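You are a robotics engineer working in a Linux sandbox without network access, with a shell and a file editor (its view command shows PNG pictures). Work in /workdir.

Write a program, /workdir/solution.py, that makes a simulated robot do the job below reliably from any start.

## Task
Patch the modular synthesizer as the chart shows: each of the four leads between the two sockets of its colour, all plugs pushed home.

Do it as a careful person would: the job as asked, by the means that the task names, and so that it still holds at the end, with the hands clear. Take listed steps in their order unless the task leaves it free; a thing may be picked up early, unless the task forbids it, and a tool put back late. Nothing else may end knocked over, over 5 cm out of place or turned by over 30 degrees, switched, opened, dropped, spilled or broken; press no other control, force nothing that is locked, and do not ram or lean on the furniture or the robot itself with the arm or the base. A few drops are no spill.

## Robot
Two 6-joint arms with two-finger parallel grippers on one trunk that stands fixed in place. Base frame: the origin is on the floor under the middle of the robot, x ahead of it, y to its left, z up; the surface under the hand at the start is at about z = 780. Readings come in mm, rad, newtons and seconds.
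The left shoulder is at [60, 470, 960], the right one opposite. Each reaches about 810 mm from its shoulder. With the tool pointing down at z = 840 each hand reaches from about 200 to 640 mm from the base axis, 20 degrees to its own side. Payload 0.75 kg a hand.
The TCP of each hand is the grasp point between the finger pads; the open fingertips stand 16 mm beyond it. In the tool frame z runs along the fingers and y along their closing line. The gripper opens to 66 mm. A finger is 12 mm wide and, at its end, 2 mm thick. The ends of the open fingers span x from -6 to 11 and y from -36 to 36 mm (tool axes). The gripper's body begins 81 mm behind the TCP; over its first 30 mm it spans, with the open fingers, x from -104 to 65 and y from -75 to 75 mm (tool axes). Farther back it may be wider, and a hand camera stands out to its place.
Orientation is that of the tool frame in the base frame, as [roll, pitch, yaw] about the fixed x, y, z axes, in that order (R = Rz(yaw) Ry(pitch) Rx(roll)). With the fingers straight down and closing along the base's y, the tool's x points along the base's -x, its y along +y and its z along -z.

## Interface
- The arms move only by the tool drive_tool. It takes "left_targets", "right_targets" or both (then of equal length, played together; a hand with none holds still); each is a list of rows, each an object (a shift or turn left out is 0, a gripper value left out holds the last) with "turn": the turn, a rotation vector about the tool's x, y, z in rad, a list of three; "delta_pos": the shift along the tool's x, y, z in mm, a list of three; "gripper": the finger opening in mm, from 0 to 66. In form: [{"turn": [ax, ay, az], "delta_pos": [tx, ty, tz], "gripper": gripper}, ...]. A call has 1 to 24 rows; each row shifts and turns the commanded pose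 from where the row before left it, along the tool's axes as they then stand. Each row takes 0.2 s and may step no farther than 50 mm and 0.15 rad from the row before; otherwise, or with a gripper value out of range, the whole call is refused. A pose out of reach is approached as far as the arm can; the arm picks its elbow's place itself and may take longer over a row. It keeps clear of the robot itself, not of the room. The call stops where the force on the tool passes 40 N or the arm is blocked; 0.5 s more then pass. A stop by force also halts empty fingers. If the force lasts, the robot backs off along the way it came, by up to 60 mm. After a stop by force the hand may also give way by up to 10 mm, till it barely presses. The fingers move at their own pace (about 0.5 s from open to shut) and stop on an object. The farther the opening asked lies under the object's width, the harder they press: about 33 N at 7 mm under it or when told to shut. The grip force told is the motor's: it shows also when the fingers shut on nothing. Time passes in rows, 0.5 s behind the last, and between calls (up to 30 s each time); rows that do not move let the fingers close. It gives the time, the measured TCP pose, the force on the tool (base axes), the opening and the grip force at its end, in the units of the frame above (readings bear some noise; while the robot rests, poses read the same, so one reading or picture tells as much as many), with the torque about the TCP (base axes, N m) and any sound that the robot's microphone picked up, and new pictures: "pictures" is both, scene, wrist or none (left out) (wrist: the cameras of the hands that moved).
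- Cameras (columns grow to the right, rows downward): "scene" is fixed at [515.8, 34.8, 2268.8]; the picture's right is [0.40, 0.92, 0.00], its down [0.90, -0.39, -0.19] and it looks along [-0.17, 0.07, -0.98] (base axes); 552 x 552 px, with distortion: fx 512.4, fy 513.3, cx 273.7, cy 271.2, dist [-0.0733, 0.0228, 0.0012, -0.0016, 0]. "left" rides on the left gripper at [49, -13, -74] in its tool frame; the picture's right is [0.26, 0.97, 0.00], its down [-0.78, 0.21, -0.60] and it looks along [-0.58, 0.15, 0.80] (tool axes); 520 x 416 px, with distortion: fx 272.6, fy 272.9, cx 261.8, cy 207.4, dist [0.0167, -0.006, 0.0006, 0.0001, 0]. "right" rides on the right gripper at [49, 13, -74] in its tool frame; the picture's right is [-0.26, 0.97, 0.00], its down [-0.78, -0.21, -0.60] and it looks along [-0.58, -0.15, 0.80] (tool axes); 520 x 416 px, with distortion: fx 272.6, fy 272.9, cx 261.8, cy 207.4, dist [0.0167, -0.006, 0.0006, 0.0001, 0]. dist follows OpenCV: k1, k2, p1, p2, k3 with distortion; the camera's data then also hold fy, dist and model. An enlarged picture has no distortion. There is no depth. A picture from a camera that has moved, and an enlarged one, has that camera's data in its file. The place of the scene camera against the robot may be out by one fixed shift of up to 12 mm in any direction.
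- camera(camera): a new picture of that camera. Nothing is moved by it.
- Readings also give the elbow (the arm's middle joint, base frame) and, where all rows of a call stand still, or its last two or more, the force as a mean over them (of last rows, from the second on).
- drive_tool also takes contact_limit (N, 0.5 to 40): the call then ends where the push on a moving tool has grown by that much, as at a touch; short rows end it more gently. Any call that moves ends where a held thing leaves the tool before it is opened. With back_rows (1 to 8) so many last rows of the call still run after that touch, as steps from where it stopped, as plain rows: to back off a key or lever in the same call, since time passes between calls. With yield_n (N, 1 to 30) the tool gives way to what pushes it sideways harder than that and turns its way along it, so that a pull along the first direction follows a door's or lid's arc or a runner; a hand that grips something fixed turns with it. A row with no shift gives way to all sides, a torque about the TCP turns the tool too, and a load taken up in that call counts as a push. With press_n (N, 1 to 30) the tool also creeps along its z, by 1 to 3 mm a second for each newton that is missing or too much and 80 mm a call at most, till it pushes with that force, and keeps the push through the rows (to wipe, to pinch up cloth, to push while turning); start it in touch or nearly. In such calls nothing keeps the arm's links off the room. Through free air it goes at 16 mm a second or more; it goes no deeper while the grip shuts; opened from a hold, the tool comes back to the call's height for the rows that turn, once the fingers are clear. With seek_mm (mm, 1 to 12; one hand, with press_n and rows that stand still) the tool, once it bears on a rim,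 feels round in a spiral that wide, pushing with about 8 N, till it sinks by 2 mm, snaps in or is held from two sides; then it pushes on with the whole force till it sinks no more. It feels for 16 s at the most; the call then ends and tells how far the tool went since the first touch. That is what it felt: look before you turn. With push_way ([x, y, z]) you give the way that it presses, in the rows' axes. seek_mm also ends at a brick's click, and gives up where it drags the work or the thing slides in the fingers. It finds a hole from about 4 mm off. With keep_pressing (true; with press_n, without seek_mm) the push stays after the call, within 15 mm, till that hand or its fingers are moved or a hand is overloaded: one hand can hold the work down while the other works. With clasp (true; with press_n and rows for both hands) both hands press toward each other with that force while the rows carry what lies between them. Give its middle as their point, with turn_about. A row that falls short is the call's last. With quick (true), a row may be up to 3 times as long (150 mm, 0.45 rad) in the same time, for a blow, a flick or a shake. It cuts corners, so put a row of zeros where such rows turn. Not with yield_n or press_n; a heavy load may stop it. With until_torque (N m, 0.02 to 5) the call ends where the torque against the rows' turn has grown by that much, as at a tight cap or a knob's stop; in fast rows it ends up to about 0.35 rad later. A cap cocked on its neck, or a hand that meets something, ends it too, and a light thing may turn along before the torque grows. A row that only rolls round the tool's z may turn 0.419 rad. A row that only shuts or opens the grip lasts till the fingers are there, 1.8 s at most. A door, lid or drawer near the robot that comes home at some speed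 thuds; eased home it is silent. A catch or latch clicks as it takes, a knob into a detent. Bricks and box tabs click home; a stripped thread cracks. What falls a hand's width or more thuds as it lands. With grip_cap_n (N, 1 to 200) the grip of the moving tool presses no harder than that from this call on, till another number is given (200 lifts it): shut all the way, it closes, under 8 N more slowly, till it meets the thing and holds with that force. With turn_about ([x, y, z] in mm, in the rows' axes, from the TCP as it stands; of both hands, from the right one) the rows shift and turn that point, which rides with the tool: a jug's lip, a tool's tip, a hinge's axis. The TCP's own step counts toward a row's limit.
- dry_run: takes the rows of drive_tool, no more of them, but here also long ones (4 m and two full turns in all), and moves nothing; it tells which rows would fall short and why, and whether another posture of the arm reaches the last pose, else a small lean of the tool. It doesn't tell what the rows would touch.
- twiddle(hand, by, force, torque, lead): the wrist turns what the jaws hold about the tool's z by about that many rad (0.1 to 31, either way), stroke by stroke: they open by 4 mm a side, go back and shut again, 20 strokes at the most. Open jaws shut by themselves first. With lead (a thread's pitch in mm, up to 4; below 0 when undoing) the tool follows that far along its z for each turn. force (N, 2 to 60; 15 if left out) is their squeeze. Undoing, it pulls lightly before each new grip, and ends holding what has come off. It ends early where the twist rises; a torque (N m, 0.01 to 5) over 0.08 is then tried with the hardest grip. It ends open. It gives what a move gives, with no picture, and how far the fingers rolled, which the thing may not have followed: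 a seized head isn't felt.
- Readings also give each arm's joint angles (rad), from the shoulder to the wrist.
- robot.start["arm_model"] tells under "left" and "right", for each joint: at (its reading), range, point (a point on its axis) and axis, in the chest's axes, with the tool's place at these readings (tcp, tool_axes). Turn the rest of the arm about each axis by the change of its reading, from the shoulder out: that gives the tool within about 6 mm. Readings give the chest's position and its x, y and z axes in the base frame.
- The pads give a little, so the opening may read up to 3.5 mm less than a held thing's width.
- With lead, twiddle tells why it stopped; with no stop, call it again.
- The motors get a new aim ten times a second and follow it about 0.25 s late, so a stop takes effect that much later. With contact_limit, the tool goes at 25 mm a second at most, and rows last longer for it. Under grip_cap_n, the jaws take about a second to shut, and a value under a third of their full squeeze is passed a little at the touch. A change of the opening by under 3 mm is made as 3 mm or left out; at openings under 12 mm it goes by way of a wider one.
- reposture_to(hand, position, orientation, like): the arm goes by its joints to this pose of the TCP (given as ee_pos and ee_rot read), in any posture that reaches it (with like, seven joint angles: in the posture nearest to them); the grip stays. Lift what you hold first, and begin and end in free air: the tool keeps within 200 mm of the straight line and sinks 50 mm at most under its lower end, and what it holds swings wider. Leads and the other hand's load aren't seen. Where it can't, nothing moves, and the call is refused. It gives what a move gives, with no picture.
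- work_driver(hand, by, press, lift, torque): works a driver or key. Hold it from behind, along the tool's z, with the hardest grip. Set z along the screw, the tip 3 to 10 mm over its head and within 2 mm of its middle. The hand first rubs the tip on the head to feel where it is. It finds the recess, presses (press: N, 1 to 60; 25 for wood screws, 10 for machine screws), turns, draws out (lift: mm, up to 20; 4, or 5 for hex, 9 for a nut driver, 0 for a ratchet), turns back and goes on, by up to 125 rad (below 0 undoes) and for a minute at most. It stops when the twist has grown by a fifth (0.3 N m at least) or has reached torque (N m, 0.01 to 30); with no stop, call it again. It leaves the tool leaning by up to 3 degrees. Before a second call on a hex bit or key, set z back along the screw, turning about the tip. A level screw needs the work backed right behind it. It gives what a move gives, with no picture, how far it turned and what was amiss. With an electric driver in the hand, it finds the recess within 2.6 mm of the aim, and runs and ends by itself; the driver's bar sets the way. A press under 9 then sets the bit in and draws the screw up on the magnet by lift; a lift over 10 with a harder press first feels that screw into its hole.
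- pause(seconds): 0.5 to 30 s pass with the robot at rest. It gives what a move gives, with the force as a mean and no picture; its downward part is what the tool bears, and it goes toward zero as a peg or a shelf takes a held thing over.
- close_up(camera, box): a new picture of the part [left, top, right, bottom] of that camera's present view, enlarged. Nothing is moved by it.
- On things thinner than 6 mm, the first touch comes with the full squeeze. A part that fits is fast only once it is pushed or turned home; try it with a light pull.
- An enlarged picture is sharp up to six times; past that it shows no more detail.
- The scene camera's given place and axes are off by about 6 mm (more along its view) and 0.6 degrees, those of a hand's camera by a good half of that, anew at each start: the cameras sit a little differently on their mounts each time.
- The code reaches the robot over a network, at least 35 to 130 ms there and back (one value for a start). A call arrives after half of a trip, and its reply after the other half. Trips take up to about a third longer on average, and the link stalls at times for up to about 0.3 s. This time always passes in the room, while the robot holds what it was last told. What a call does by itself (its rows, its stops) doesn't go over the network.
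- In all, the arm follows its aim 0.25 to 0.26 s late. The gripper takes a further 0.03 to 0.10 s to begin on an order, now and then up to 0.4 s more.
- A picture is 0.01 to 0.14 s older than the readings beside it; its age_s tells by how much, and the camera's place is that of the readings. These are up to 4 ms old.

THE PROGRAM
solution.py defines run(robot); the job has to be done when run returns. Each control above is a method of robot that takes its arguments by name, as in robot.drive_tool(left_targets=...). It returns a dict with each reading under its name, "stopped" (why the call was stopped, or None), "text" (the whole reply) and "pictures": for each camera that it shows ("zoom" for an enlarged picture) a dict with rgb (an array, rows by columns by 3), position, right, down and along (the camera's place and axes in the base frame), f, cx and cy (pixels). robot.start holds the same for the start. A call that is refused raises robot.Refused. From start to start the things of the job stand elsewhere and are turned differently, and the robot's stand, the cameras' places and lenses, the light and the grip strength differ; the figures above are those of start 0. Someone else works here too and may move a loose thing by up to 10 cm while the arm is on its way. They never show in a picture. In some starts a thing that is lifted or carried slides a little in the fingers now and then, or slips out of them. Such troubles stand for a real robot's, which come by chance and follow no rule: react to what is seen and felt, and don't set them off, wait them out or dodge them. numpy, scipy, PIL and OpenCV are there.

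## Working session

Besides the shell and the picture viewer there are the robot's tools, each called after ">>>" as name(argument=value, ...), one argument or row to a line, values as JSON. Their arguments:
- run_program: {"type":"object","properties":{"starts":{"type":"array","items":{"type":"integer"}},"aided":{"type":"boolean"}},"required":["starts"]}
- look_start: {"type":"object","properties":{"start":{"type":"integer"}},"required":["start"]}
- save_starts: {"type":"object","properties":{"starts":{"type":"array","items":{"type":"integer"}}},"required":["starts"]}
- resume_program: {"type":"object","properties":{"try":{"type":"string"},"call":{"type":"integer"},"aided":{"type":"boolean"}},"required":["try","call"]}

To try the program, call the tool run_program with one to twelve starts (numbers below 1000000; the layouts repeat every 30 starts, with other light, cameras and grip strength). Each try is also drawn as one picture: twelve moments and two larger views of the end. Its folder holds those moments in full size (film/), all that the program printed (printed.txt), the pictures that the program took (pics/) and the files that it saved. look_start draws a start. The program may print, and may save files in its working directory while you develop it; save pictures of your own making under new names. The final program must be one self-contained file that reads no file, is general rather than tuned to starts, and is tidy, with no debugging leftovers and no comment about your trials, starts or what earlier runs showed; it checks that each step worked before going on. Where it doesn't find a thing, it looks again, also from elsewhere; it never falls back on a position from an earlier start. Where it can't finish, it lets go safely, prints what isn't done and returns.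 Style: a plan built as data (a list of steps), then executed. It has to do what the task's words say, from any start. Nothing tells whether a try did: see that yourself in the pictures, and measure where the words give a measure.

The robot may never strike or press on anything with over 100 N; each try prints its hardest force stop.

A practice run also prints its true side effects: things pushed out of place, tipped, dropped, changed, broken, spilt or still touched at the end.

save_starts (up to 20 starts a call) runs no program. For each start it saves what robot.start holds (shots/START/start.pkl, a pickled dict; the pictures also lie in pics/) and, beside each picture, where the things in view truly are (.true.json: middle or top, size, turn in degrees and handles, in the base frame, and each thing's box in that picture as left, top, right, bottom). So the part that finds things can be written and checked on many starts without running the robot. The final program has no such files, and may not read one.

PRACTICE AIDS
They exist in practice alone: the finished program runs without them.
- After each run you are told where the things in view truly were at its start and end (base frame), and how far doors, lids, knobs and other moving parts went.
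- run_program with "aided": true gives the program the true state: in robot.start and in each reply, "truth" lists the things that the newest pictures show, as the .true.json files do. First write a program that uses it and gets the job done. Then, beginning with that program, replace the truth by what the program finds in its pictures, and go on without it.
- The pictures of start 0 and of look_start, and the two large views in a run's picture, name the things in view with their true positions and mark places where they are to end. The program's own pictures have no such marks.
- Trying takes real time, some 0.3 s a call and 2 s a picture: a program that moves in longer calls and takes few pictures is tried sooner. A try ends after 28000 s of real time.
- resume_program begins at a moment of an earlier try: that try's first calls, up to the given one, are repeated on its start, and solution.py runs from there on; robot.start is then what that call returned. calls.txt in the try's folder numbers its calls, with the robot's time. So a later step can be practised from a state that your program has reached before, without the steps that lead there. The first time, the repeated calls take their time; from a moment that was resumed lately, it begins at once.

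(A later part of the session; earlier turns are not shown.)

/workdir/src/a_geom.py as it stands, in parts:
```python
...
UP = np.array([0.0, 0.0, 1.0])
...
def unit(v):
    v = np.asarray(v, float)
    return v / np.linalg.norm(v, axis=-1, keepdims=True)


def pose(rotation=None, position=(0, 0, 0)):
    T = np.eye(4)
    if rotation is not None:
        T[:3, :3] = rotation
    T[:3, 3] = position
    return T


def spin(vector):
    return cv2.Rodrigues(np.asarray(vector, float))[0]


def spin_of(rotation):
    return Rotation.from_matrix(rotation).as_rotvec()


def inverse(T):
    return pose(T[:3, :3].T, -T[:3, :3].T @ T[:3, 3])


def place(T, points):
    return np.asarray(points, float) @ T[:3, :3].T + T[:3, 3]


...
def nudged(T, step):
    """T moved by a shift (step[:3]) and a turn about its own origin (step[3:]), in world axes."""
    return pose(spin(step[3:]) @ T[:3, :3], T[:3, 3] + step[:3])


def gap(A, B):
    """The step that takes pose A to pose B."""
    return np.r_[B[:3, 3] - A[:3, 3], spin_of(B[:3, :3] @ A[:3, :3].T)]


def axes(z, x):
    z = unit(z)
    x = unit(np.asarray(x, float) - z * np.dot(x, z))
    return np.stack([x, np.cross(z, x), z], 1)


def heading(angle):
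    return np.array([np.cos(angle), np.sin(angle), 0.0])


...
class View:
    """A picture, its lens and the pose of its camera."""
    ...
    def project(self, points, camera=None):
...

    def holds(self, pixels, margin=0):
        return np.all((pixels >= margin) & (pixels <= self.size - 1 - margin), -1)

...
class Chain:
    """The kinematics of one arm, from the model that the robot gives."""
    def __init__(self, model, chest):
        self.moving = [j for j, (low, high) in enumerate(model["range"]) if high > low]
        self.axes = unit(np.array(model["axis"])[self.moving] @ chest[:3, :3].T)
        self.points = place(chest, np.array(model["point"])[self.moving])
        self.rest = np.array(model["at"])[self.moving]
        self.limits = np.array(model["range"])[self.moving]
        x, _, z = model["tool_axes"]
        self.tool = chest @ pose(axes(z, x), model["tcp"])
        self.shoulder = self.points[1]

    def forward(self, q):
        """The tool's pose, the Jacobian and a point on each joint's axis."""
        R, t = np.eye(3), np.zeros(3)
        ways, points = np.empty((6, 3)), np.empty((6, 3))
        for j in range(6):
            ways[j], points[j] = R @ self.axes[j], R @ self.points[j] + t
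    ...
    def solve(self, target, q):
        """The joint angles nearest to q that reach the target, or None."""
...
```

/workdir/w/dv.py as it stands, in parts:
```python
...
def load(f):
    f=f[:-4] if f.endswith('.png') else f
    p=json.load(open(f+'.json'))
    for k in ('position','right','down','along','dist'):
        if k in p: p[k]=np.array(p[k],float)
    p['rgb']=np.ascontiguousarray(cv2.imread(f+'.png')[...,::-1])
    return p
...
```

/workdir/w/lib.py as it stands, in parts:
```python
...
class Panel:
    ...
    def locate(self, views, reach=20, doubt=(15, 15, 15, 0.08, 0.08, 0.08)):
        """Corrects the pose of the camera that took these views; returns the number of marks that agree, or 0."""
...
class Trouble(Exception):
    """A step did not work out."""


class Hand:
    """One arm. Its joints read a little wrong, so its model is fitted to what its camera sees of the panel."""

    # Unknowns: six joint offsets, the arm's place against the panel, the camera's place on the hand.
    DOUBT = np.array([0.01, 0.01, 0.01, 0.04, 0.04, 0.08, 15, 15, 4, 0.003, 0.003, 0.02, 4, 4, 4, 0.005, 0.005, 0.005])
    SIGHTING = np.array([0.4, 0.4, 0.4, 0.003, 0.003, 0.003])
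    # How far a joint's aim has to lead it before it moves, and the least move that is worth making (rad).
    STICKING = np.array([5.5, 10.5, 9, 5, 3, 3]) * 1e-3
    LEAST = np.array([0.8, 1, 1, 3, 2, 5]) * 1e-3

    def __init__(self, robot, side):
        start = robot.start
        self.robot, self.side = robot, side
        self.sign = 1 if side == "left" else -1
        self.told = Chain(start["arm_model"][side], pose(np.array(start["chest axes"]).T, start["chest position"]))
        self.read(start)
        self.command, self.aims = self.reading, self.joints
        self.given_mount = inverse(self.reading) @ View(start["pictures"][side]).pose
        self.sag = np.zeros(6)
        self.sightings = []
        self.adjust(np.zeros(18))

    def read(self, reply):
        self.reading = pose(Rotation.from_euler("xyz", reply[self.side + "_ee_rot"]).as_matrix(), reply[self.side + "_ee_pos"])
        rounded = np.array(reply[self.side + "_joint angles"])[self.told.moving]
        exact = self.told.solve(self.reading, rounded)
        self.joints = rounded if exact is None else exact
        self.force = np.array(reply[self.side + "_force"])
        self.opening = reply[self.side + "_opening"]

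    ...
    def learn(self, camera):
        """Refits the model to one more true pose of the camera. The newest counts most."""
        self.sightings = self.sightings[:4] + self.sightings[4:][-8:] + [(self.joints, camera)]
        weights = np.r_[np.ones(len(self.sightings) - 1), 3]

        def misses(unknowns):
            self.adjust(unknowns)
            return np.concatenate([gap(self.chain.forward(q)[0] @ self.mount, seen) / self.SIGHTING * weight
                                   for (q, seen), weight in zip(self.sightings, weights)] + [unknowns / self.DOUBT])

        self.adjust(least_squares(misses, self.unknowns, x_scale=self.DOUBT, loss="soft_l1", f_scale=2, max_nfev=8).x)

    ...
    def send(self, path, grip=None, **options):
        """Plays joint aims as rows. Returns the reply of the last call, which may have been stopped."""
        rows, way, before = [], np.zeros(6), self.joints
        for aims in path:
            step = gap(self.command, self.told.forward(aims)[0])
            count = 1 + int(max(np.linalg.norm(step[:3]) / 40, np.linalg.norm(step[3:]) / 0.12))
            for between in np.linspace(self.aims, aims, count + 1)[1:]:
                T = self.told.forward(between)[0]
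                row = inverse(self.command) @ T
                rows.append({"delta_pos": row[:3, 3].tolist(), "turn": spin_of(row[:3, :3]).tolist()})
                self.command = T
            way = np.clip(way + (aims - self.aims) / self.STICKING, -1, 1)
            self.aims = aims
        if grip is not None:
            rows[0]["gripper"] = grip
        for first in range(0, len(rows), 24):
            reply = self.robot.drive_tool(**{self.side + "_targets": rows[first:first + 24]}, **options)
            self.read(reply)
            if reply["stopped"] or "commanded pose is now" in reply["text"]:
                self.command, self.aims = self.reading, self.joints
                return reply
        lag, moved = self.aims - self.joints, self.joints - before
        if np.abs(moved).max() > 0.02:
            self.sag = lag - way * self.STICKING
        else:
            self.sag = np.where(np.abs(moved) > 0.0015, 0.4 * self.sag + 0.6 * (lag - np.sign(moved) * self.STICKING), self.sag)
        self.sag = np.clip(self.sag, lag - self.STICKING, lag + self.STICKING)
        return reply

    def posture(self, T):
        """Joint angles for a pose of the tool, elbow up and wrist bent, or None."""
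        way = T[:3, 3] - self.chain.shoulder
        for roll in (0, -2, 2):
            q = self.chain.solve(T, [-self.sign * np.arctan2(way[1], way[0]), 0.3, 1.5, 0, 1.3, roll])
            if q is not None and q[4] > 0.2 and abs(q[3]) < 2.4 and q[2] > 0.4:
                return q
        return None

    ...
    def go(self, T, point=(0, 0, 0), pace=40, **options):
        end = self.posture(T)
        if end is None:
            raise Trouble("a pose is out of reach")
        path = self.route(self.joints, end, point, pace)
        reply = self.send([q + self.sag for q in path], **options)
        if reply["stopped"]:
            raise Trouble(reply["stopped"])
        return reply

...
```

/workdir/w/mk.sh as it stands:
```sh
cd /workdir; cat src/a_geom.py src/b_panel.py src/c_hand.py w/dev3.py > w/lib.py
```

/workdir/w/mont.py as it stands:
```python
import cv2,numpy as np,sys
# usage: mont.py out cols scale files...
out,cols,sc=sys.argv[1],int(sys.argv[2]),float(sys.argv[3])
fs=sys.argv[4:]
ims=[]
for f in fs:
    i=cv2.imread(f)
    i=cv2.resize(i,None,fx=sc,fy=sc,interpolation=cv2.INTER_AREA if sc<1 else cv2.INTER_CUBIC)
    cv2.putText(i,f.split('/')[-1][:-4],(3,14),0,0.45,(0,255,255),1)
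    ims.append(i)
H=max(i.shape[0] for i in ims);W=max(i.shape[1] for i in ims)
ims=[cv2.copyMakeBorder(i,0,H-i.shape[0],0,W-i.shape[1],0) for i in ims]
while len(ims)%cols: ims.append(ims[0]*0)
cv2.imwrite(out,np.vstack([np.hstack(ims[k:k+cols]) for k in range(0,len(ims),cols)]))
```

>>> resume_program(
  try="runs/013_start0",
  call=62,
)

```text
start 0: the program ran to its end; ended at 107 s after 31 calls; force stops 0; side effects: none; picture: runs/022_start0/film.png
truly, at the start (base frame, mm): red patch lead middle [263.0, 360.0, 783.0]; red patch plug middle [289.0, 265.0, 785.0], turned -131.0 degrees; red patch plug middle [328.0, 286.0, 785.0], turned -134.0 degrees; green patch lead middle [407.0, 354.0, 783.0]; green patch plug middle [386.0, 257.0, 785.0], turned -163.0 degrees; green patch plug middle [430.0, 257.0, 785.0], turned -168.0 degrees; yellow patch lead middle [250.0, -332.0, 783.0]; yellow patch plug middle [251.0, -233.0, 785.0], turned 175.0 degrees; yellow patch plug middle [294.0, -243.0, 785.0], turned -147.0 degrees; blue patch lead middle [426.0, -301.0, 783.0]; blue patch plug middle [393.0, -207.0, 785.0], turned -163.0 degrees; blue patch plug middle [437.0, -202.0, 785.0], turned -154.0 degrees; output knob middle [412.0, -88.0, 838.0], turned to -0.0 degrees (shut -135.0, open 135.0); envelope knob middle [409.0, -29.0, 838.0], turned to -0.0 degrees (shut -135.0, open 135.0); filter knob middle [406.0, 30.0, 838.0], turned to -0.0 degrees (shut -135.0, open 135.0); wobble knob middle [400.0, 148.0, 838.0], turned to -0.0 degrees (shut -135.0, open 135.0)
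truly, at the end (base frame, mm): red patch lead middle [263.0, 360.0, 783.0]; red patch plug middle [289.0, 265.0, 785.0], turned -131.0 degrees; red patch plug middle [328.0, 286.0, 785.0], turned -134.0 degrees; green patch lead middle [406.0, 116.0, 871.0]; green patch plug middle [347.0, 159.0, 842.0], turned -178.0 degrees; green patch plug middle [432.0, 193.0, 790.0], turned -178.0 degrees; yellow patch lead middle [250.0, -332.0, 783.0]; yellow patch plug middle [294.0, -243.0, 785.0], turned -147.0 degrees; blue patch lead middle [426.0, -301.0, 783.0]; blue patch plug middle [393.0, -207.0, 785.0], turned -163.0 degrees; blue patch plug middle [437.0, -202.0, 785.0], turned -154.0 degrees; wobble knob middle [400.0, 148.0, 838.0], turned to -0.0 degrees (shut -135.0, open 135.0); oscillator knob middle [403.0, 89.0, 838.0], turned to -0.0 degrees (shut -135.0, open 135.0); modular synthesizer middle [366.0, 28.0, 806.0], turned -87.0 degrees; filter knob middle [406.0, 30.0, 838.0], turned to -0.0 degrees (shut -135.0, open 135.0); envelope knob middle [409.0, -29.0, 838.0], turned to -0.0 degrees (shut -135.0, open 135.0)
truly, parts that move: output knob turns from -135 (shut) to 135 (open) degrees: -0 at the start, -0 to -0 on the way, -0 at the end; envelope knob turns from -135 (shut) to 135 (open) degrees: -0 at the start, -0 to -0 on the way, -0 at the end; filter knob turns from -135 (shut) to 135 (open) degrees: -0 at the start, -0 to -0 on the way, -0 at the end; wobble knob turns from -135 (shut) to 135 (open) degrees: -0 at the start, -0 to -0 on the way, -0 at the end; oscillator knob turns from -135 (shut) to 135 (open) degrees: -0 at the start, -0 to -0 on the way, -0 at the end
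```

```bash
cd /workdir && d=$(ls -d runs/* | tail -1); cat $d/log.txt; cd $d/pics; python ../../../w/mont.py ../../../w/t.png 4 0.6 $(ls *.png | tail -8 )
```

```text
down [-0.5 -0.3  3.7] [ 3.6  0.9] F [-1.3  2.3  0.8] lag [-7.8 10.2 -8.9  6.3 -0.4 -4.9] []
down [ 0.3 -0.2  1.7] [ 1.8 -0.7] F [-1.5  1.5  1.4] lag [-5.3  9.5 -4.5  2.1 -1.1  0.2] []
down [-0.0 -0.9  1.0] [ 0.9 -2.2] F [ 0.1 -0.2  1.3] lag [-0.4 12.9  5.4 -3.3 -1.2  5.0] []
down [ 0.0  0.2 -0.6] [ 0.7  2.2] F [ 0.9 -1.2  1.5] lag [-1.3 12.3  3.9 -0.2  0.5  6.2] []
down [ 0.4  0.0 -3.0] [ 3.5  7.3] F [ 0.8  0.8  2.7] lag [ 0.6 11.2 -0.3  7.2 -3.5  4.6] []
down [ 0.7 -0.3 -3.9] [ 3.6  7.3] F [ 1.5  0.3  4.5] lag [-2.0 15.5  8.7  3.6 -3.9 11.5] []
push3 [ 0.6 -0.3 -4.1] [ 2.6  7.3] F [ 1.2 -1.0  2.8] lag [-0.1 10.7  8.7  9.2 -3.6 13.4] []
push5 [ 0.8  0.0 -4.8] [ 3.0  0.6] F [ 3.0 -2.4  5.0] lag [ 1.6 15.4 10.9 15.2 -4.1  0.0] []
push7 [ 0.8 -0.0 -5.7] [ 1.0  0.5] F [ 2.9 -2.1  5.1] lag [ 4.6 22.6  8.8 17.7 -2.5  1.8] []
push9 [ 0.3  0.3 -9.1] [-1.1  3.9] F [ 3.6 -2.4  6.7] lag [ 7.5 22.3 11.2 20.8 -1.8 -0.5] []
push11 [  0.6   0.1 -10.9] [-1.1  3.8] F [ 2.5 -1.7 12.4] lag [ 5.7 29.5 23.4 13.5 -8.9  6.8] []
push13 [  0.5   0.2 -15.3] [-1.3 10.3] F [ 5.4 -3.3 10.0] lag [  5.1  22.4  27.7  21.7 -10.2   5.1] ['heard: snap']
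push15 [  0.8  -0.0 -15.5] [ 6.5  2.4] F [ 0.0 -1.2 17.3] lag [  2.4  35.3  23.8  33.1 -12.6  -1.2] []
push18 [  0.8   0.0 -15.5] [ 4.4  2.4] F [-0.4  1.2 21.2] lag [  0.2  47.2  15.5  36.3 -14.2  -1.1] []
push21 [  0.8  -0.0 -15.6] [ 4.5  1.6] F [  0.4   1.7  21.2] lag [  2.3  53.2  22.5  40.7 -16.8   0.6] ["left hand out of reach, approached as far as the arm can: row 1 (row 1: the arm would meet the robot's body; short by 5.0 mm and 0.017 rad)"]
push24 [  0.8  -0.1 -15.6] [ 4.4  2.3] F [-1.5  2.8 22.9] lag [  1.6  58.3  28.5  43.4 -20.7   1.1] ["left hand out of reach, approached as far as the arm can: row 1 (row 1: the arm would meet the robot's body; short by 5.0 mm and 0.017 rad)"]
push27 [  0.9  -0.1 -15.6] [ 4.4  1.6] F [-1.4  3.3 23.9] lag [  1.0  61.6  36.2  48.6 -23.2   1.4] ["left hand out of reach, approached as far as the arm can: row 1 (row 1: the arm would meet the robot's body; short by 5.0 mm and 0.017 rad)"]
push30 [  0.9  -0.1 -15.6] [ 4.4  1.6] F [-2.2  3.1 23.1] lag [  2.0  68.0  39.9  53.2 -25.2   0.5] ["left hand out of reach, approached as far as the arm can: row 1 (row 1: the arm would meet the robot's body; short by 4.0 mm and 0.017 rad)"]
relax [  0.5  -0.4 -15.1] [ 4.4  2.3] F [-1.8  3.6 -8.2] lag [-1.8  0.5  1.8 -4.1 -2.7  3.2] []
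relax [  0.6  -0.4 -15.1] [ 3.3  3.0] F [-3.1  5.0 -8.2] lag [ 0.1 -0.5  2.2 -4.7 -1.9  3.1] []
```

View /workdir/w/t.png

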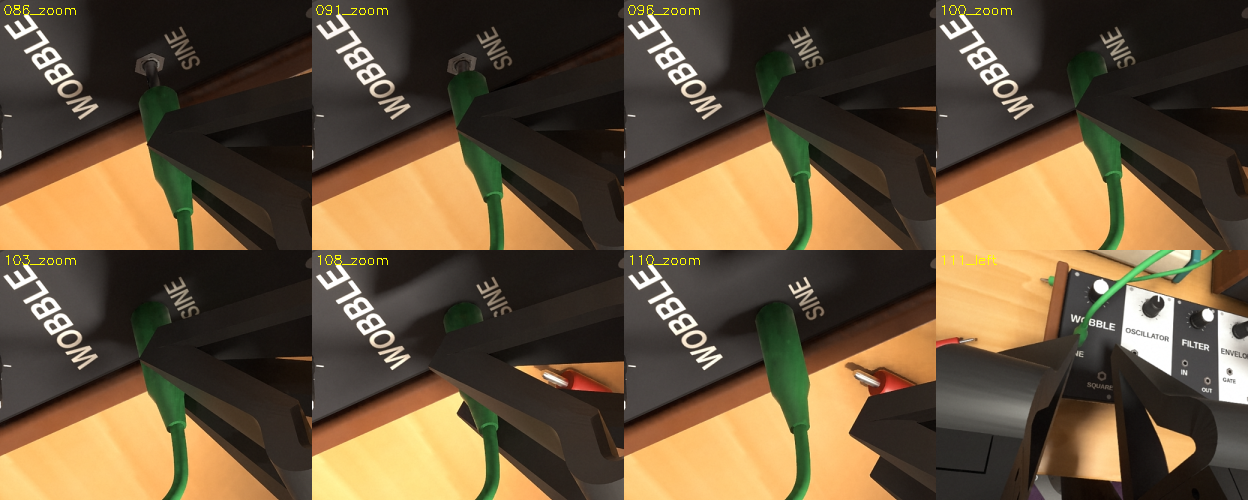

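```bash
cd /workdir
cat > src/c_hand.py <<'E'


# ---------------------------------------------------------------- the robot's cameras and arms

class Trouble(Exception):
    """A step did not work out."""


class Camera:
    """Takes whole or enlarged pictures."""

    def __init__(self, robot, name):
        self.robot, self.name = robot, name
        self.lens = View(robot.start["pictures"][name])
        self.pose = self.lens.pose

    def take(self, target=None, width=0):
        """The whole picture, or the part that is so wide at the target."""
        if target is not None:
            size = self.lens.size
            pixels = self.lens.focal[0] * width / np.linalg.norm(target - self.pose[:3, 3])
            half = size * np.clip(pixels / size[0], 1 / 6, 1) / 2
            middle = np.clip(self.lens.project(target, self.pose), half, size - half)
            box = [int(edge) for edge in (*(middle - half), *(middle + half))]
            return View(self.robot.close_up(camera=self.name, box=box)["pictures"]["zoom"])
        return View(self.robot.camera(camera=self.name)["pictures"][self.name])

    def look(self, target=None, width=0):
        view = self.take(target, width)
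        view.pose = self.pose
        return view


class Hand:
    """One arm. Its joints read a little wrong, so its model is fitted to what its camera sees of the panel."""

    # Unknowns: six joint offsets, the arm's place against the panel, the camera's place on the hand.
    DOUBT = np.array([0.01, 0.01, 0.01, 0.04, 0.04, 0.08, 15, 15, 4, 0.003, 0.003, 0.02, 4, 4, 4, 0.005, 0.005, 0.005])
    SIGHTING = np.array([0.4, 0.4, 0.4, 0.003, 0.003, 0.003])
    STIFFNESS = np.array([100, 190, 190, 60, 115, 40]) * 1e3
    # How far a joint's aim has to lead it before it moves (rad).
    STICKING = np.array([6, 10, 7, 2, 1.5, 2]) * 1e-3

    def __init__(self, robot, side):
        start = robot.start
        self.robot, self.side = robot, side
        self.sign = 1 if side == "left" else -1
        self.camera = Camera(robot, side)
        self.told = Chain(start["arm_model"][side], pose(np.array(start["chest axes"]).T, start["chest position"]))
        self.read(start)
        self.command, self.aims = self.reading, self.joints
        self.given_mount = inverse(self.reading) @ self.camera.pose
        self.sag, self.sticking = np.zeros(6), self.STICKING
        self.sightings = []
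        self.adjust(np.zeros(18))

    def read(self, reply):
        self.reading = pose(Rotation.from_euler("xyz", reply[self.side + "_ee_rot"]).as_matrix(), reply[self.side + "_ee_pos"])
        rounded = np.array(reply[self.side + "_joint angles"])[self.told.moving]
        exact = self.told.solve(self.reading, rounded)
        self.joints = rounded if exact is None else exact
        self.force = np.array(reply[self.side + "_force"])
        self.opening = reply[self.side + "_opening"]

    def adjust(self, unknowns):
        middle = pose(position=(430, 0, 830))
        shift = nudged(middle, unknowns[6:12]) @ inverse(middle)
        chain = copy.copy(self.told)
        chain.rest = chain.rest - unknowns[:6]
        chain.axes, chain.points = chain.axes @ shift[:3, :3].T, place(shift, chain.points)
        chain.tool = shift @ chain.tool
        self.unknowns, self.chain = unknowns, chain
        self.mount = self.given_mount @ nudged(np.eye(4), unknowns[12:])

    def learn(self, camera):
        """Refits the model to one more true pose of the camera."""
        self.sightings = self.sightings[:5] + self.sightings[5:][-6:] + [(self.joints, camera)]

        def misses(unknowns):
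            self.adjust(unknowns)
            return np.concatenate([gap(self.chain.forward(q)[0] @ self.mount, seen) / self.SIGHTING
                                   for q, seen in self.sightings] + [unknowns / self.DOUBT])

        self.adjust(least_squares(misses, self.unknowns, x_scale=self.DOUBT, loss="soft_l1", f_scale=2, max_nfev=10).x)

    @property
    def tool(self):
        return self.chain.forward(self.joints)[0]

    def look(self, target=None, width=0):
        self.camera.pose = self.tool @ self.mount
        view = self.camera.take(target, width)
        crept = self.told.solve(view.pose @ inverse(self.given_mount), self.joints)
        self.joints = self.joints if crept is None else crept
        view.pose = self.tool @ self.mount
        return view

    # -- planning

    def posture(self, T):
        """Joint angles for a pose of the tool, elbow up and wrist bent, or None."""
        wrist = place(T, (0, 0, -self.chain.wrist)) - self.chain.shoulder
        if not 200 < np.linalg.norm(wrist) < 595 or np.hypot(*wrist[:2]) < 130:
            return None
        for roll in (0, -2, 2):
            q = self.chain.solve(T, [-self.sign * np.arctan2(wrist[1], wrist[0]), 0.3, 1.5, 0, 1.3, roll])
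            if q is not None and q[4] > 0.25 and abs(q[3]) < 2.3 and q[2] > 0.4:
                return q if self.chain.slack(q) > 0.1 else None
        return None

    def viewpoints(self, target, way, distance):
        """Postures in which the camera looks along a way at the target, past the fingers."""
        ray = self.mount[:3, :3] @ unit([0, -0.4, 1])
        upright = axes(way, self.chain.shoulder - target - 300 * UP) @ axes(ray, (1, 0, 0)).T
        for roll in (0, 0.7, -0.7, 1.4, -1.4):
            turned = spin(way * roll) @ upright
            q = self.posture(pose(turned, target - way * distance - turned @ self.mount[:3, 3]))
            if q is not None:
                yield q

    def route(self, start, end, point=(0, 0, 0), pace=40):
        """Joint angles that take a point of the tool along a straight line, easing off, while the wrist turns evenly."""
        a, b = (place(self.chain.forward(q)[0], point) for q in (start, end))
        count = 2 + int(1.3 * max(np.linalg.norm(b - a) / pace, np.abs(end - start).max() / (0.003 * pace)))
        path = []
        for share in np.sin(np.linspace(0, np.pi / 2, count + 1)[1:]):
            even = start + share * (end - start)
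            turned = self.chain.forward(even)[0][:3, :3]
            q = self.chain.solve(pose(turned, a + share * (b - a) - turned @ point), even)
            path.append(even if q is None or np.abs(q - even).max() > 0.6 else q)
        return path

    # -- moving

    def send(self, path, grip=None):
        """Plays joint aims as rows; returns the text of the replies."""
        rows, text = [], ""
        for aims in path:
            step = gap(self.command, self.told.forward(aims)[0])
            count = 1 + int(max(np.linalg.norm(step[:3]) / 45, np.linalg.norm(step[3:]) / 0.13))
            for between in np.linspace(self.aims, aims, count + 1)[1:]:
                T = self.told.forward(between)[0]
                row = inverse(self.command) @ T
                rows.append({"delta_pos": row[:3, 3].tolist(), "turn": spin_of(row[:3, :3]).tolist()})
                self.command = T
            self.aims = aims
        if grip is not None:
            rows[0]["gripper"] = grip
        for first in range(0, len(rows), 24):
            reply = self.robot.drive_tool(**{self.side + "_targets": rows[first:first + 24]})
            self.read(reply)
            text += reply["text"]
            if reply["stopped"]:
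                self.command, self.aims = self.reading, self.joints
                raise Trouble(reply["stopped"])
        return text

    def follow(self, path, grip=None):
        """Goes through joint angles, each joint's aim leading it by its friction."""
        steps = np.diff([self.joints, *path], axis=0)
        way, aims = np.zeros(6), []
        for q, step in zip(path, steps):
            way = np.clip(way + step / 0.003, -1, 1)
            aims.append(q + self.sag + way * self.sticking)
        self.send(aims, grip)
        self.sag = self.sag + 0.7 * (path[-1] - self.joints)

    def go(self, end, point=(0, 0, 0), pace=40, grip=None):
        self.follow(self.route(self.joints, end, point, pace), grip)

    def feel(self):
        """Rocks the joints to and fro, to find how far an aim has to lead each of them either way."""
        rock = np.array([20, -26, 24, 8, 8, 8]) * 1e-3
        middle, lags = self.joints + self.sag, []
        for shares in ((0.6, 0.9, 1), (0.2, -0.5, -0.85, -1)):
            self.send([middle + rock * share for share in shares])
            lags.append(self.aims - self.joints)
        felt = np.sign(rock) * (lags[0] - lags[1]) / 2
        self.sag = np.mean(lags, axis=0)
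        self.sticking = np.r_[(self.sticking + np.clip(felt / self.STICKING, 0.4, 2) * self.STICKING)[:3] / 2, self.STICKING[3:]]
        return felt

    def edge(self, T, point, push=0, gain=0.8):
        """A small step toward a pose, with the joints set to bear a downward push (N) at a point of the tool."""
        wanted = self.chain.solve(T, self.joints)
        if wanted is None:
            raise Trouble("a pose is out of reach")
        now, J, _ = self.chain.forward(self.joints)
        sinking = -(J[2] + np.cross(J[3:].T, now[:3, :3] @ point)[:, 2])
        change = wanted - self.joints
        expected = self.joints + gain * change
        text = self.send([expected + self.sag + self.sticking * np.clip(change / 0.002, -1, 1) + push * sinking / self.STIFFNESS])
        if not push:
            self.sag = self.sag + 0.3 * np.clip(expected - self.joints, -0.006, 0.006)
        return text

    def rest(self, grip=None):
        """Takes the push off the joints and, if told, works the fingers."""
        self.send([self.joints + self.sag] * (2 if grip is None else 5), grip)
E
python - <<'E'
import re
s=open('/workdir/src/a_geom.py').read()
s=s.replace('''        self.shoulder = self.points[1]
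''','''        self.shoulder = self.points[1]
        self.wrist = (self.tool[:3, 3] - self.points[4]) @ self.tool[:3, 2]

    def slack(self, q):
        """How far the joints are from the nearest end of their ranges."""
        return np.minimum(q - self.limits[:, 0], self.limits[:, 1] - q).min()
''')
s=s.replace('''    def holds(self, pixels''','''    def ray(self, pixels):
        matrix = np.array([[self.focal[0], 0, self.centre[0]], [0, self.focal[1], self.centre[1]], [0, 0, 1]])
        flat = cv2.undistortPoints(np.asarray(pixels, float).reshape(-1, 1, 2), matrix, self.dist).reshape(np.shape(pixels))
        return unit(np.insert(flat, 2, 1, axis=-1)) @ self.pose[:3, :3].T

    def holds(self, pixels''')
open('/workdir/src/a_geom.py','w').write(s)
E
cat > w/dev3.py <<'E'

import pickle
np.set_printoptions(precision=2,suppress=True,linewidth=200)
LOG=open('log.txt','w')
def log(*a): print(*a,file=LOG,flush=True)
rad=np.radians
DOWN=axes([0,0,-1],[-1,0,0])
Hand.__getstate__=Camera.__getstate__=lambda s:{k:v for k,v in s.__dict__.items() if k!='robot'}
def calib(s,P,vs,reach=20):
    g=vs[0].pose;n=P.locate(vs,reach);d=gap(g,vs[0].pose)
    log(' calib',s.side,n,d[:3],np.degrees(d[3:]))
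    if n: s.learn(vs[0].pose)
    return n
def lean(az,tilt,sign):
    z=heading(az)*np.sin(tilt)-UP*np.cos(tilt)
    return axes(z,sign*(heading(az)*np.cos(tilt)+UP*np.sin(tilt)))
def at(R,p,point=(0,0,12)): return pose(R,np.array(p,float)-R@np.array(point,float))
E
sh w/mk.sh; cd /tmp; python - <<'E'
import sys;sys.path.insert(0,'/workdir/w')
from lib import *
class Rb: pass
for s in range(20):
    r=Rb();r.start=pickle.load(open(f'/workdir/shots/{s}/start.pkl','rb'))
    h=Hand(r,'left');g=Hand(r,'right')
    if s==0: print(h.chain.limits.T,h.chain.wrist,h.chain.shoulder,g.chain.shoulder)
    v=View(r.start['pictures']['scene'])
    print(s,v.pose[:3,3],v.focal[0],h.posture(pose(DOWN,[190,240,1100])),r.start['chest position'],h.tool[:3,3].round(),g.tool[:3,3].round())
import json
print([x for x in json.load(open('/workdir/shots/5/pics/000_scene.true.json'))['things'] if 'chart' in x['name']])
E
```

```text
[[-3.05 -1.82  0.03 -3.05 -1.83 -3.05]
 [ 3.05  1.22  3.11  3.05  2.2   3.05]] 199.7485238711234 [ 60.  470.  960.2] [  60.  -470.   960.2]
0 [ 515.8   34.8 2268.8] 512.4 [ 1.06 -0.31  1.76  0.    1.69  1.06] [0.0, 0.0, 960.2] [ 313.  166. 1061.] [ 334. -112. 1009.]
1 [ 696.   251.1 1892.4] 393.1 [ 1.06 -0.31  1.76  0.    1.69  1.06] [0.0, 0.0, 960.2] [ 305.  181. 1081.] [ 285.  -42. 1065.]
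2 [ 373.5 -126.1 2308.9] 573.6 [ 1.06 -0.31  1.76  0.    1.69  1.06] [-0.1, -0.1, 960.1] [ 290.    4. 1066.] [ 331. -254. 1052.]
3 [ 546.4 -265.9 1912.1] 454.3 [ 1.06 -0.31  1.76  0.    1.69  1.06] [0.1, -0.0, 959.9] [ 350.   42. 1007.] [ 383. -292. 1062.]
4 [ 357.   264.6 1967.4] 392.4 [ 1.06 -0.31  1.76  0.    1.69  1.06] [0.1, 0.2, 960.1] [ 295.  196. 1097.] [ 346.  -64. 1008.]
5 [ 621.5 -220.8 1905.8] 425.2 [ 1.06 -0.31  1.76  0.    1.69  1.06] [-0.1, 0.1, 960.1] [ 361.  673. 1039.] [ 293. -198. 1116.]
6 [ 610.5  197.4 1949.2] 450.1 [ 1.06 -0.31  1.76  0.    1.69  1.06] [0.1, 0.0, 960.0] [ 280.   74. 1061.] [ 286. -208. 1110.]
7 [ 617.6  165.8 1859.9] 406.1 [ 1.06 -0.31  1.76  0.    1.69  1.06] [-0.0, -0.1, 960.0] [ 354.   11. 1010.] [ 359. -352. 1052.]
8 [ 449.2  -47.1 1972.8] 387.9 [ 1.06 -0.31  1.76  0.    1.69  1.06] [-0.0, 0.0, 960.0] [ 348.   55. 1007.] [ 361. -210. 1052.]
9 [ 658.9   94.8 2270.6] 528.6 [ 1.06 -0.31  1.76  0.    1.69  1.06] [-0.0, 0.1, 960.0] [ 282.   63. 1068.] [ 300. -188. 1130.]
10 [ 689.8 -160.2 1863. ] 412.9 [ 1.06 -0.31  1.76  0.    1.69  1.06] [0.1, -0.0, 960.0] [ 350.   48. 1007.] [ 301. -291. 1132.]
11 [ 554.7 -108.5 2297.5] 565.9 [ 1.06 -0.31  1.76  0.    1.69  1.06] [-0.1, 0.0, 960.1] [ 326.  137. 1009.] [ 371. -192. 1010.]
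12 [ 550.5  -48.7 1903.6] 371.7 [ 1.06 -0.31  1.76  0.    1.69  1.06] [0.0, 0.1, 960.0] [ 304.  181. 1086.] [ 328. -129. 1009.]
13 [ 572.9  109.4 1956.2] 486.2 [ 1.06 -0.31  1.76  0.    1.69  1.06] [0.0, -0.1, 960.0] [ 283.   59. 1057.] [ 306. -285. 1127.]
14 [ 595.   154.3 2267.9] 523.3 [ 1.06 -0.31  1.76  0.    1.69  1.06] [0.1, -0.0, 960.0] [ 304.  182. 1126.] [ 264. -118. 1093.]
15 [ 624.7 -108.3 1937.4] 517.4 [ 1.06 -0.31  1.76  0.    1.69  1.06] [0.1, 0.0, 960.0] [ 278.   81. 1077.] [ 334. -252. 1065.]
16 [ 356.7  161.3 1965.9] 370.9 [ 1.06 -0.31  1.76  0.    1.69  1.05] [-0.1, -0.0, 960.2] [ 289.    2. 1056.] [ 320. -332. 1110.]
17 [ 610.   249.8 1949.9] 424.7 [ 1.06 -0.31  1.76  0.    1.69  1.06] [-0.0, -0.0, 960.3] [ 333.  118. 1009.] [ 360. -212. 1036.]
18 [ 788.3   71.6 2238. ] 539.3 [ 1.06 -0.31  1.76  0.    1.69  1.06] [0.2, 0.1, 960.1] [ 337.  106. 1009.] [ 328. -131. 1009.]
19 [ 515.4  219.9 1978.5] 427.1 [ 1.06 -0.31  1.76  0.    1.69  1.06] [0.1, 0.1, 960.0] [ 336.  110. 1009.] [ 302. -185. 1074.]
[{'name': 'patch chart', 'centre': [477.0, 470.0, 835.0], 'size': [320.0, 175.0, 111.0], 'yaw': -86.0, 'tilt': 0, 'foot_top_z': [780.0, 891.0], 'box': [360, 131, 494, 235]}]
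```

```bash
cd /workdir; ls; ls src w; cat src/a_geom.py
```

```text
pics
runs
shots
solution.py
src
start0
w
src:
a_geom.py
b_panel.py
c_hand.py

w:
__pycache__
a.png
b.png
ba.py
dev1.py
dev2.py
dev3.py
dv.py
exp.py
kin.py
lay.py
lib.py
lib0.py
log.txt
m0.png
m1.png
mk.sh
mont.py
stats.py
t.png
t1.py
t2.py
t3.py
import copy

import cv2
import numpy as np
from scipy.optimize import least_squares
from scipy.spatial.transform import Rotation

# All lengths are in mm. Poses are 4 x 4 matrices.
UP = np.array([0.0, 0.0, 1.0])


# ---------------------------------------------------------------- geometry

def unit(v):
    v = np.asarray(v, float)
    return v / np.linalg.norm(v, axis=-1, keepdims=True)


def pose(rotation=None, position=(0, 0, 0)):
    T = np.eye(4)
    if rotation is not None:
        T[:3, :3] = rotation
    T[:3, 3] = position
    return T


def spin(vector):
    return cv2.Rodrigues(np.asarray(vector, float))[0]


def spin_of(rotation):
    return Rotation.from_matrix(rotation).as_rotvec()


def inverse(T):
    return pose(T[:3, :3].T, -T[:3, :3].T @ T[:3, 3])


def place(T, points):
    return np.asarray(points, float) @ T[:3, :3].T + T[:3, 3]


def shifted(T, by):
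    return pose(T[:3, :3], T[:3, 3] + by)


def nudged(T, step):
    """T moved by a shift (step[:3]) and a turn about its own origin (step[3:]), in world axes."""
    return pose(spin(step[3:]) @ T[:3, :3], T[:3, 3] + step[:3])


def gap(A, B):
    """The step that takes pose A to pose B."""
    return np.r_[B[:3, 3] - A[:3, 3], spin_of(B[:3, :3] @ A[:3, :3].T)]


def axes(z, x):
    z = unit(z)
    x = unit(np.asarray(x, float) - z * np.dot(x, z))
    return np.stack([x, np.cross(z, x), z], 1)


def heading(angle):
    return np.array([np.cos(angle), np.sin(angle), 0.0])


def angle_between(a, b):
    return float(np.arccos(np.clip(np.dot(unit(a), unit(b)), -1, 1)))


class View:
    """A picture, its lens and the pose of its camera."""

    def __init__(self, picture):
        self.rgb = np.ascontiguousarray(picture["rgb"])
        self.focal = np.array([picture["f"], picture.get("fy", picture["f"])], float)
        self.centre = np.array([picture["cx"], picture["cy"]], float)
        self.dist = np.array(picture.get("dist", np.zeros(5)), float)
        self.size = np.array(self.rgb.shape[1::-1])
        self.pose = pose(axes(picture["along"], picture["right"]), picture["position"])

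    def project(self, points, camera=None):
        q = place(inverse(self.pose if camera is None else camera), points)
        depth = np.maximum(q[..., 2], 1.0)
        x, y = np.clip(q[..., 0] / depth, -3, 3), np.clip(q[..., 1] / depth, -3, 3)
        k1, k2, p1, p2, _ = self.dist
        r2 = np.minimum(x * x + y * y, 2.0)
        s = 1 + r2 * (k1 + k2 * r2)
        flat = np.stack([x * s + 2 * p1 * x * y + p2 * (r2 + 2 * x * x),
                         y * s + 2 * p2 * x * y + p1 * (r2 + 2 * y * y)], -1)
        return np.where(q[..., 2:] > 1.0, flat * self.focal + self.centre, -1e4)

    def ray(self, pixels):
        matrix = np.array([[self.focal[0], 0, self.centre[0]], [0, self.focal[1], self.centre[1]], [0, 0, 1]])
        flat = cv2.undistortPoints(np.asarray(pixels, float).reshape(-1, 1, 2), matrix, self.dist).reshape(np.shape(pixels))
        return unit(np.insert(flat, 2, 1, axis=-1)) @ self.pose[:3, :3].T

    def holds(self, pixels, margin=0):
        return np.all((pixels >= margin) & (pixels <= self.size - 1 - margin), -1)

    def sample(self, image, pixels):
        pixels = np.asarray(pixels, np.float32)
        return cv2.remap(image, pixels[..., 0], pixels[..., 1], cv2.INTER_LINEAR, borderMode=cv2.BORDER_REPLICATE)

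    def flatten(self, image, frame, us, vs):
        """The image as it lies on the xy plane of a frame, and which part of that is in view."""
        u, v = np.meshgrid(us, vs)
        pixels = self.project(place(frame, np.stack([u, v, 0 * u], -1)))
        return self.sample(image, pixels), self.holds(pixels)

    def grey(self):
        return cv2.cvtColor(self.rgb, cv2.COLOR_RGB2GRAY).astype(np.float32)


class Chain:
    """The kinematics of one arm, from the model that the robot gives."""

    def __init__(self, model, chest):
        self.moving = [j for j, (low, high) in enumerate(model["range"]) if high > low]
        self.axes = unit(np.array(model["axis"])[self.moving] @ chest[:3, :3].T)
        self.points = place(chest, np.array(model["point"])[self.moving])
        self.rest = np.array(model["at"])[self.moving]
        self.limits = np.array(model["range"])[self.moving]
        x, _, z = model["tool_axes"]
        self.tool = chest @ pose(axes(z, x), model["tcp"])
        self.shoulder = self.points[1]
        self.wrist = (self.tool[:3, 3] - self.points[4]) @ self.tool[:3, 2]

    def slack(self, q):
        """How far the joints are from the nearest end of their ranges."""
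        return np.minimum(q - self.limits[:, 0], self.limits[:, 1] - q).min()

    def forward(self, q):
        """The tool's pose, the Jacobian and a point on each joint's axis."""
        R, t = np.eye(3), np.zeros(3)
        ways, points = np.empty((6, 3)), np.empty((6, 3))
        for j in range(6):
            ways[j], points[j] = R @ self.axes[j], R @ self.points[j] + t
            R = R @ spin(self.axes[j] * (q[j] - self.rest[j]))
            t = points[j] - R @ self.points[j]
        T = pose(R, t) @ self.tool
        return T, np.vstack([np.cross(ways, T[:3, 3] - points).T, ways.T]), points

    def solve(self, target, q):
        """The joint angles nearest to q that reach the target, or None."""
        q = np.array(q, float)
        weight = np.array([1, 1, 1, 200, 200, 200.0])
        for _ in range(40):
            T, J, _ = self.forward(q)
            miss = gap(T, target) * weight
            if np.abs(miss).max() < 0.02:
                return q
            J = J * weight[:, None]
            step = np.linalg.solve(J.T @ J + 4 * np.eye(6), J.T @ miss)
            q = np.clip(q + step * min(1, 0.4 / np.abs(step).max()), *self.limits.T)
        return None
```

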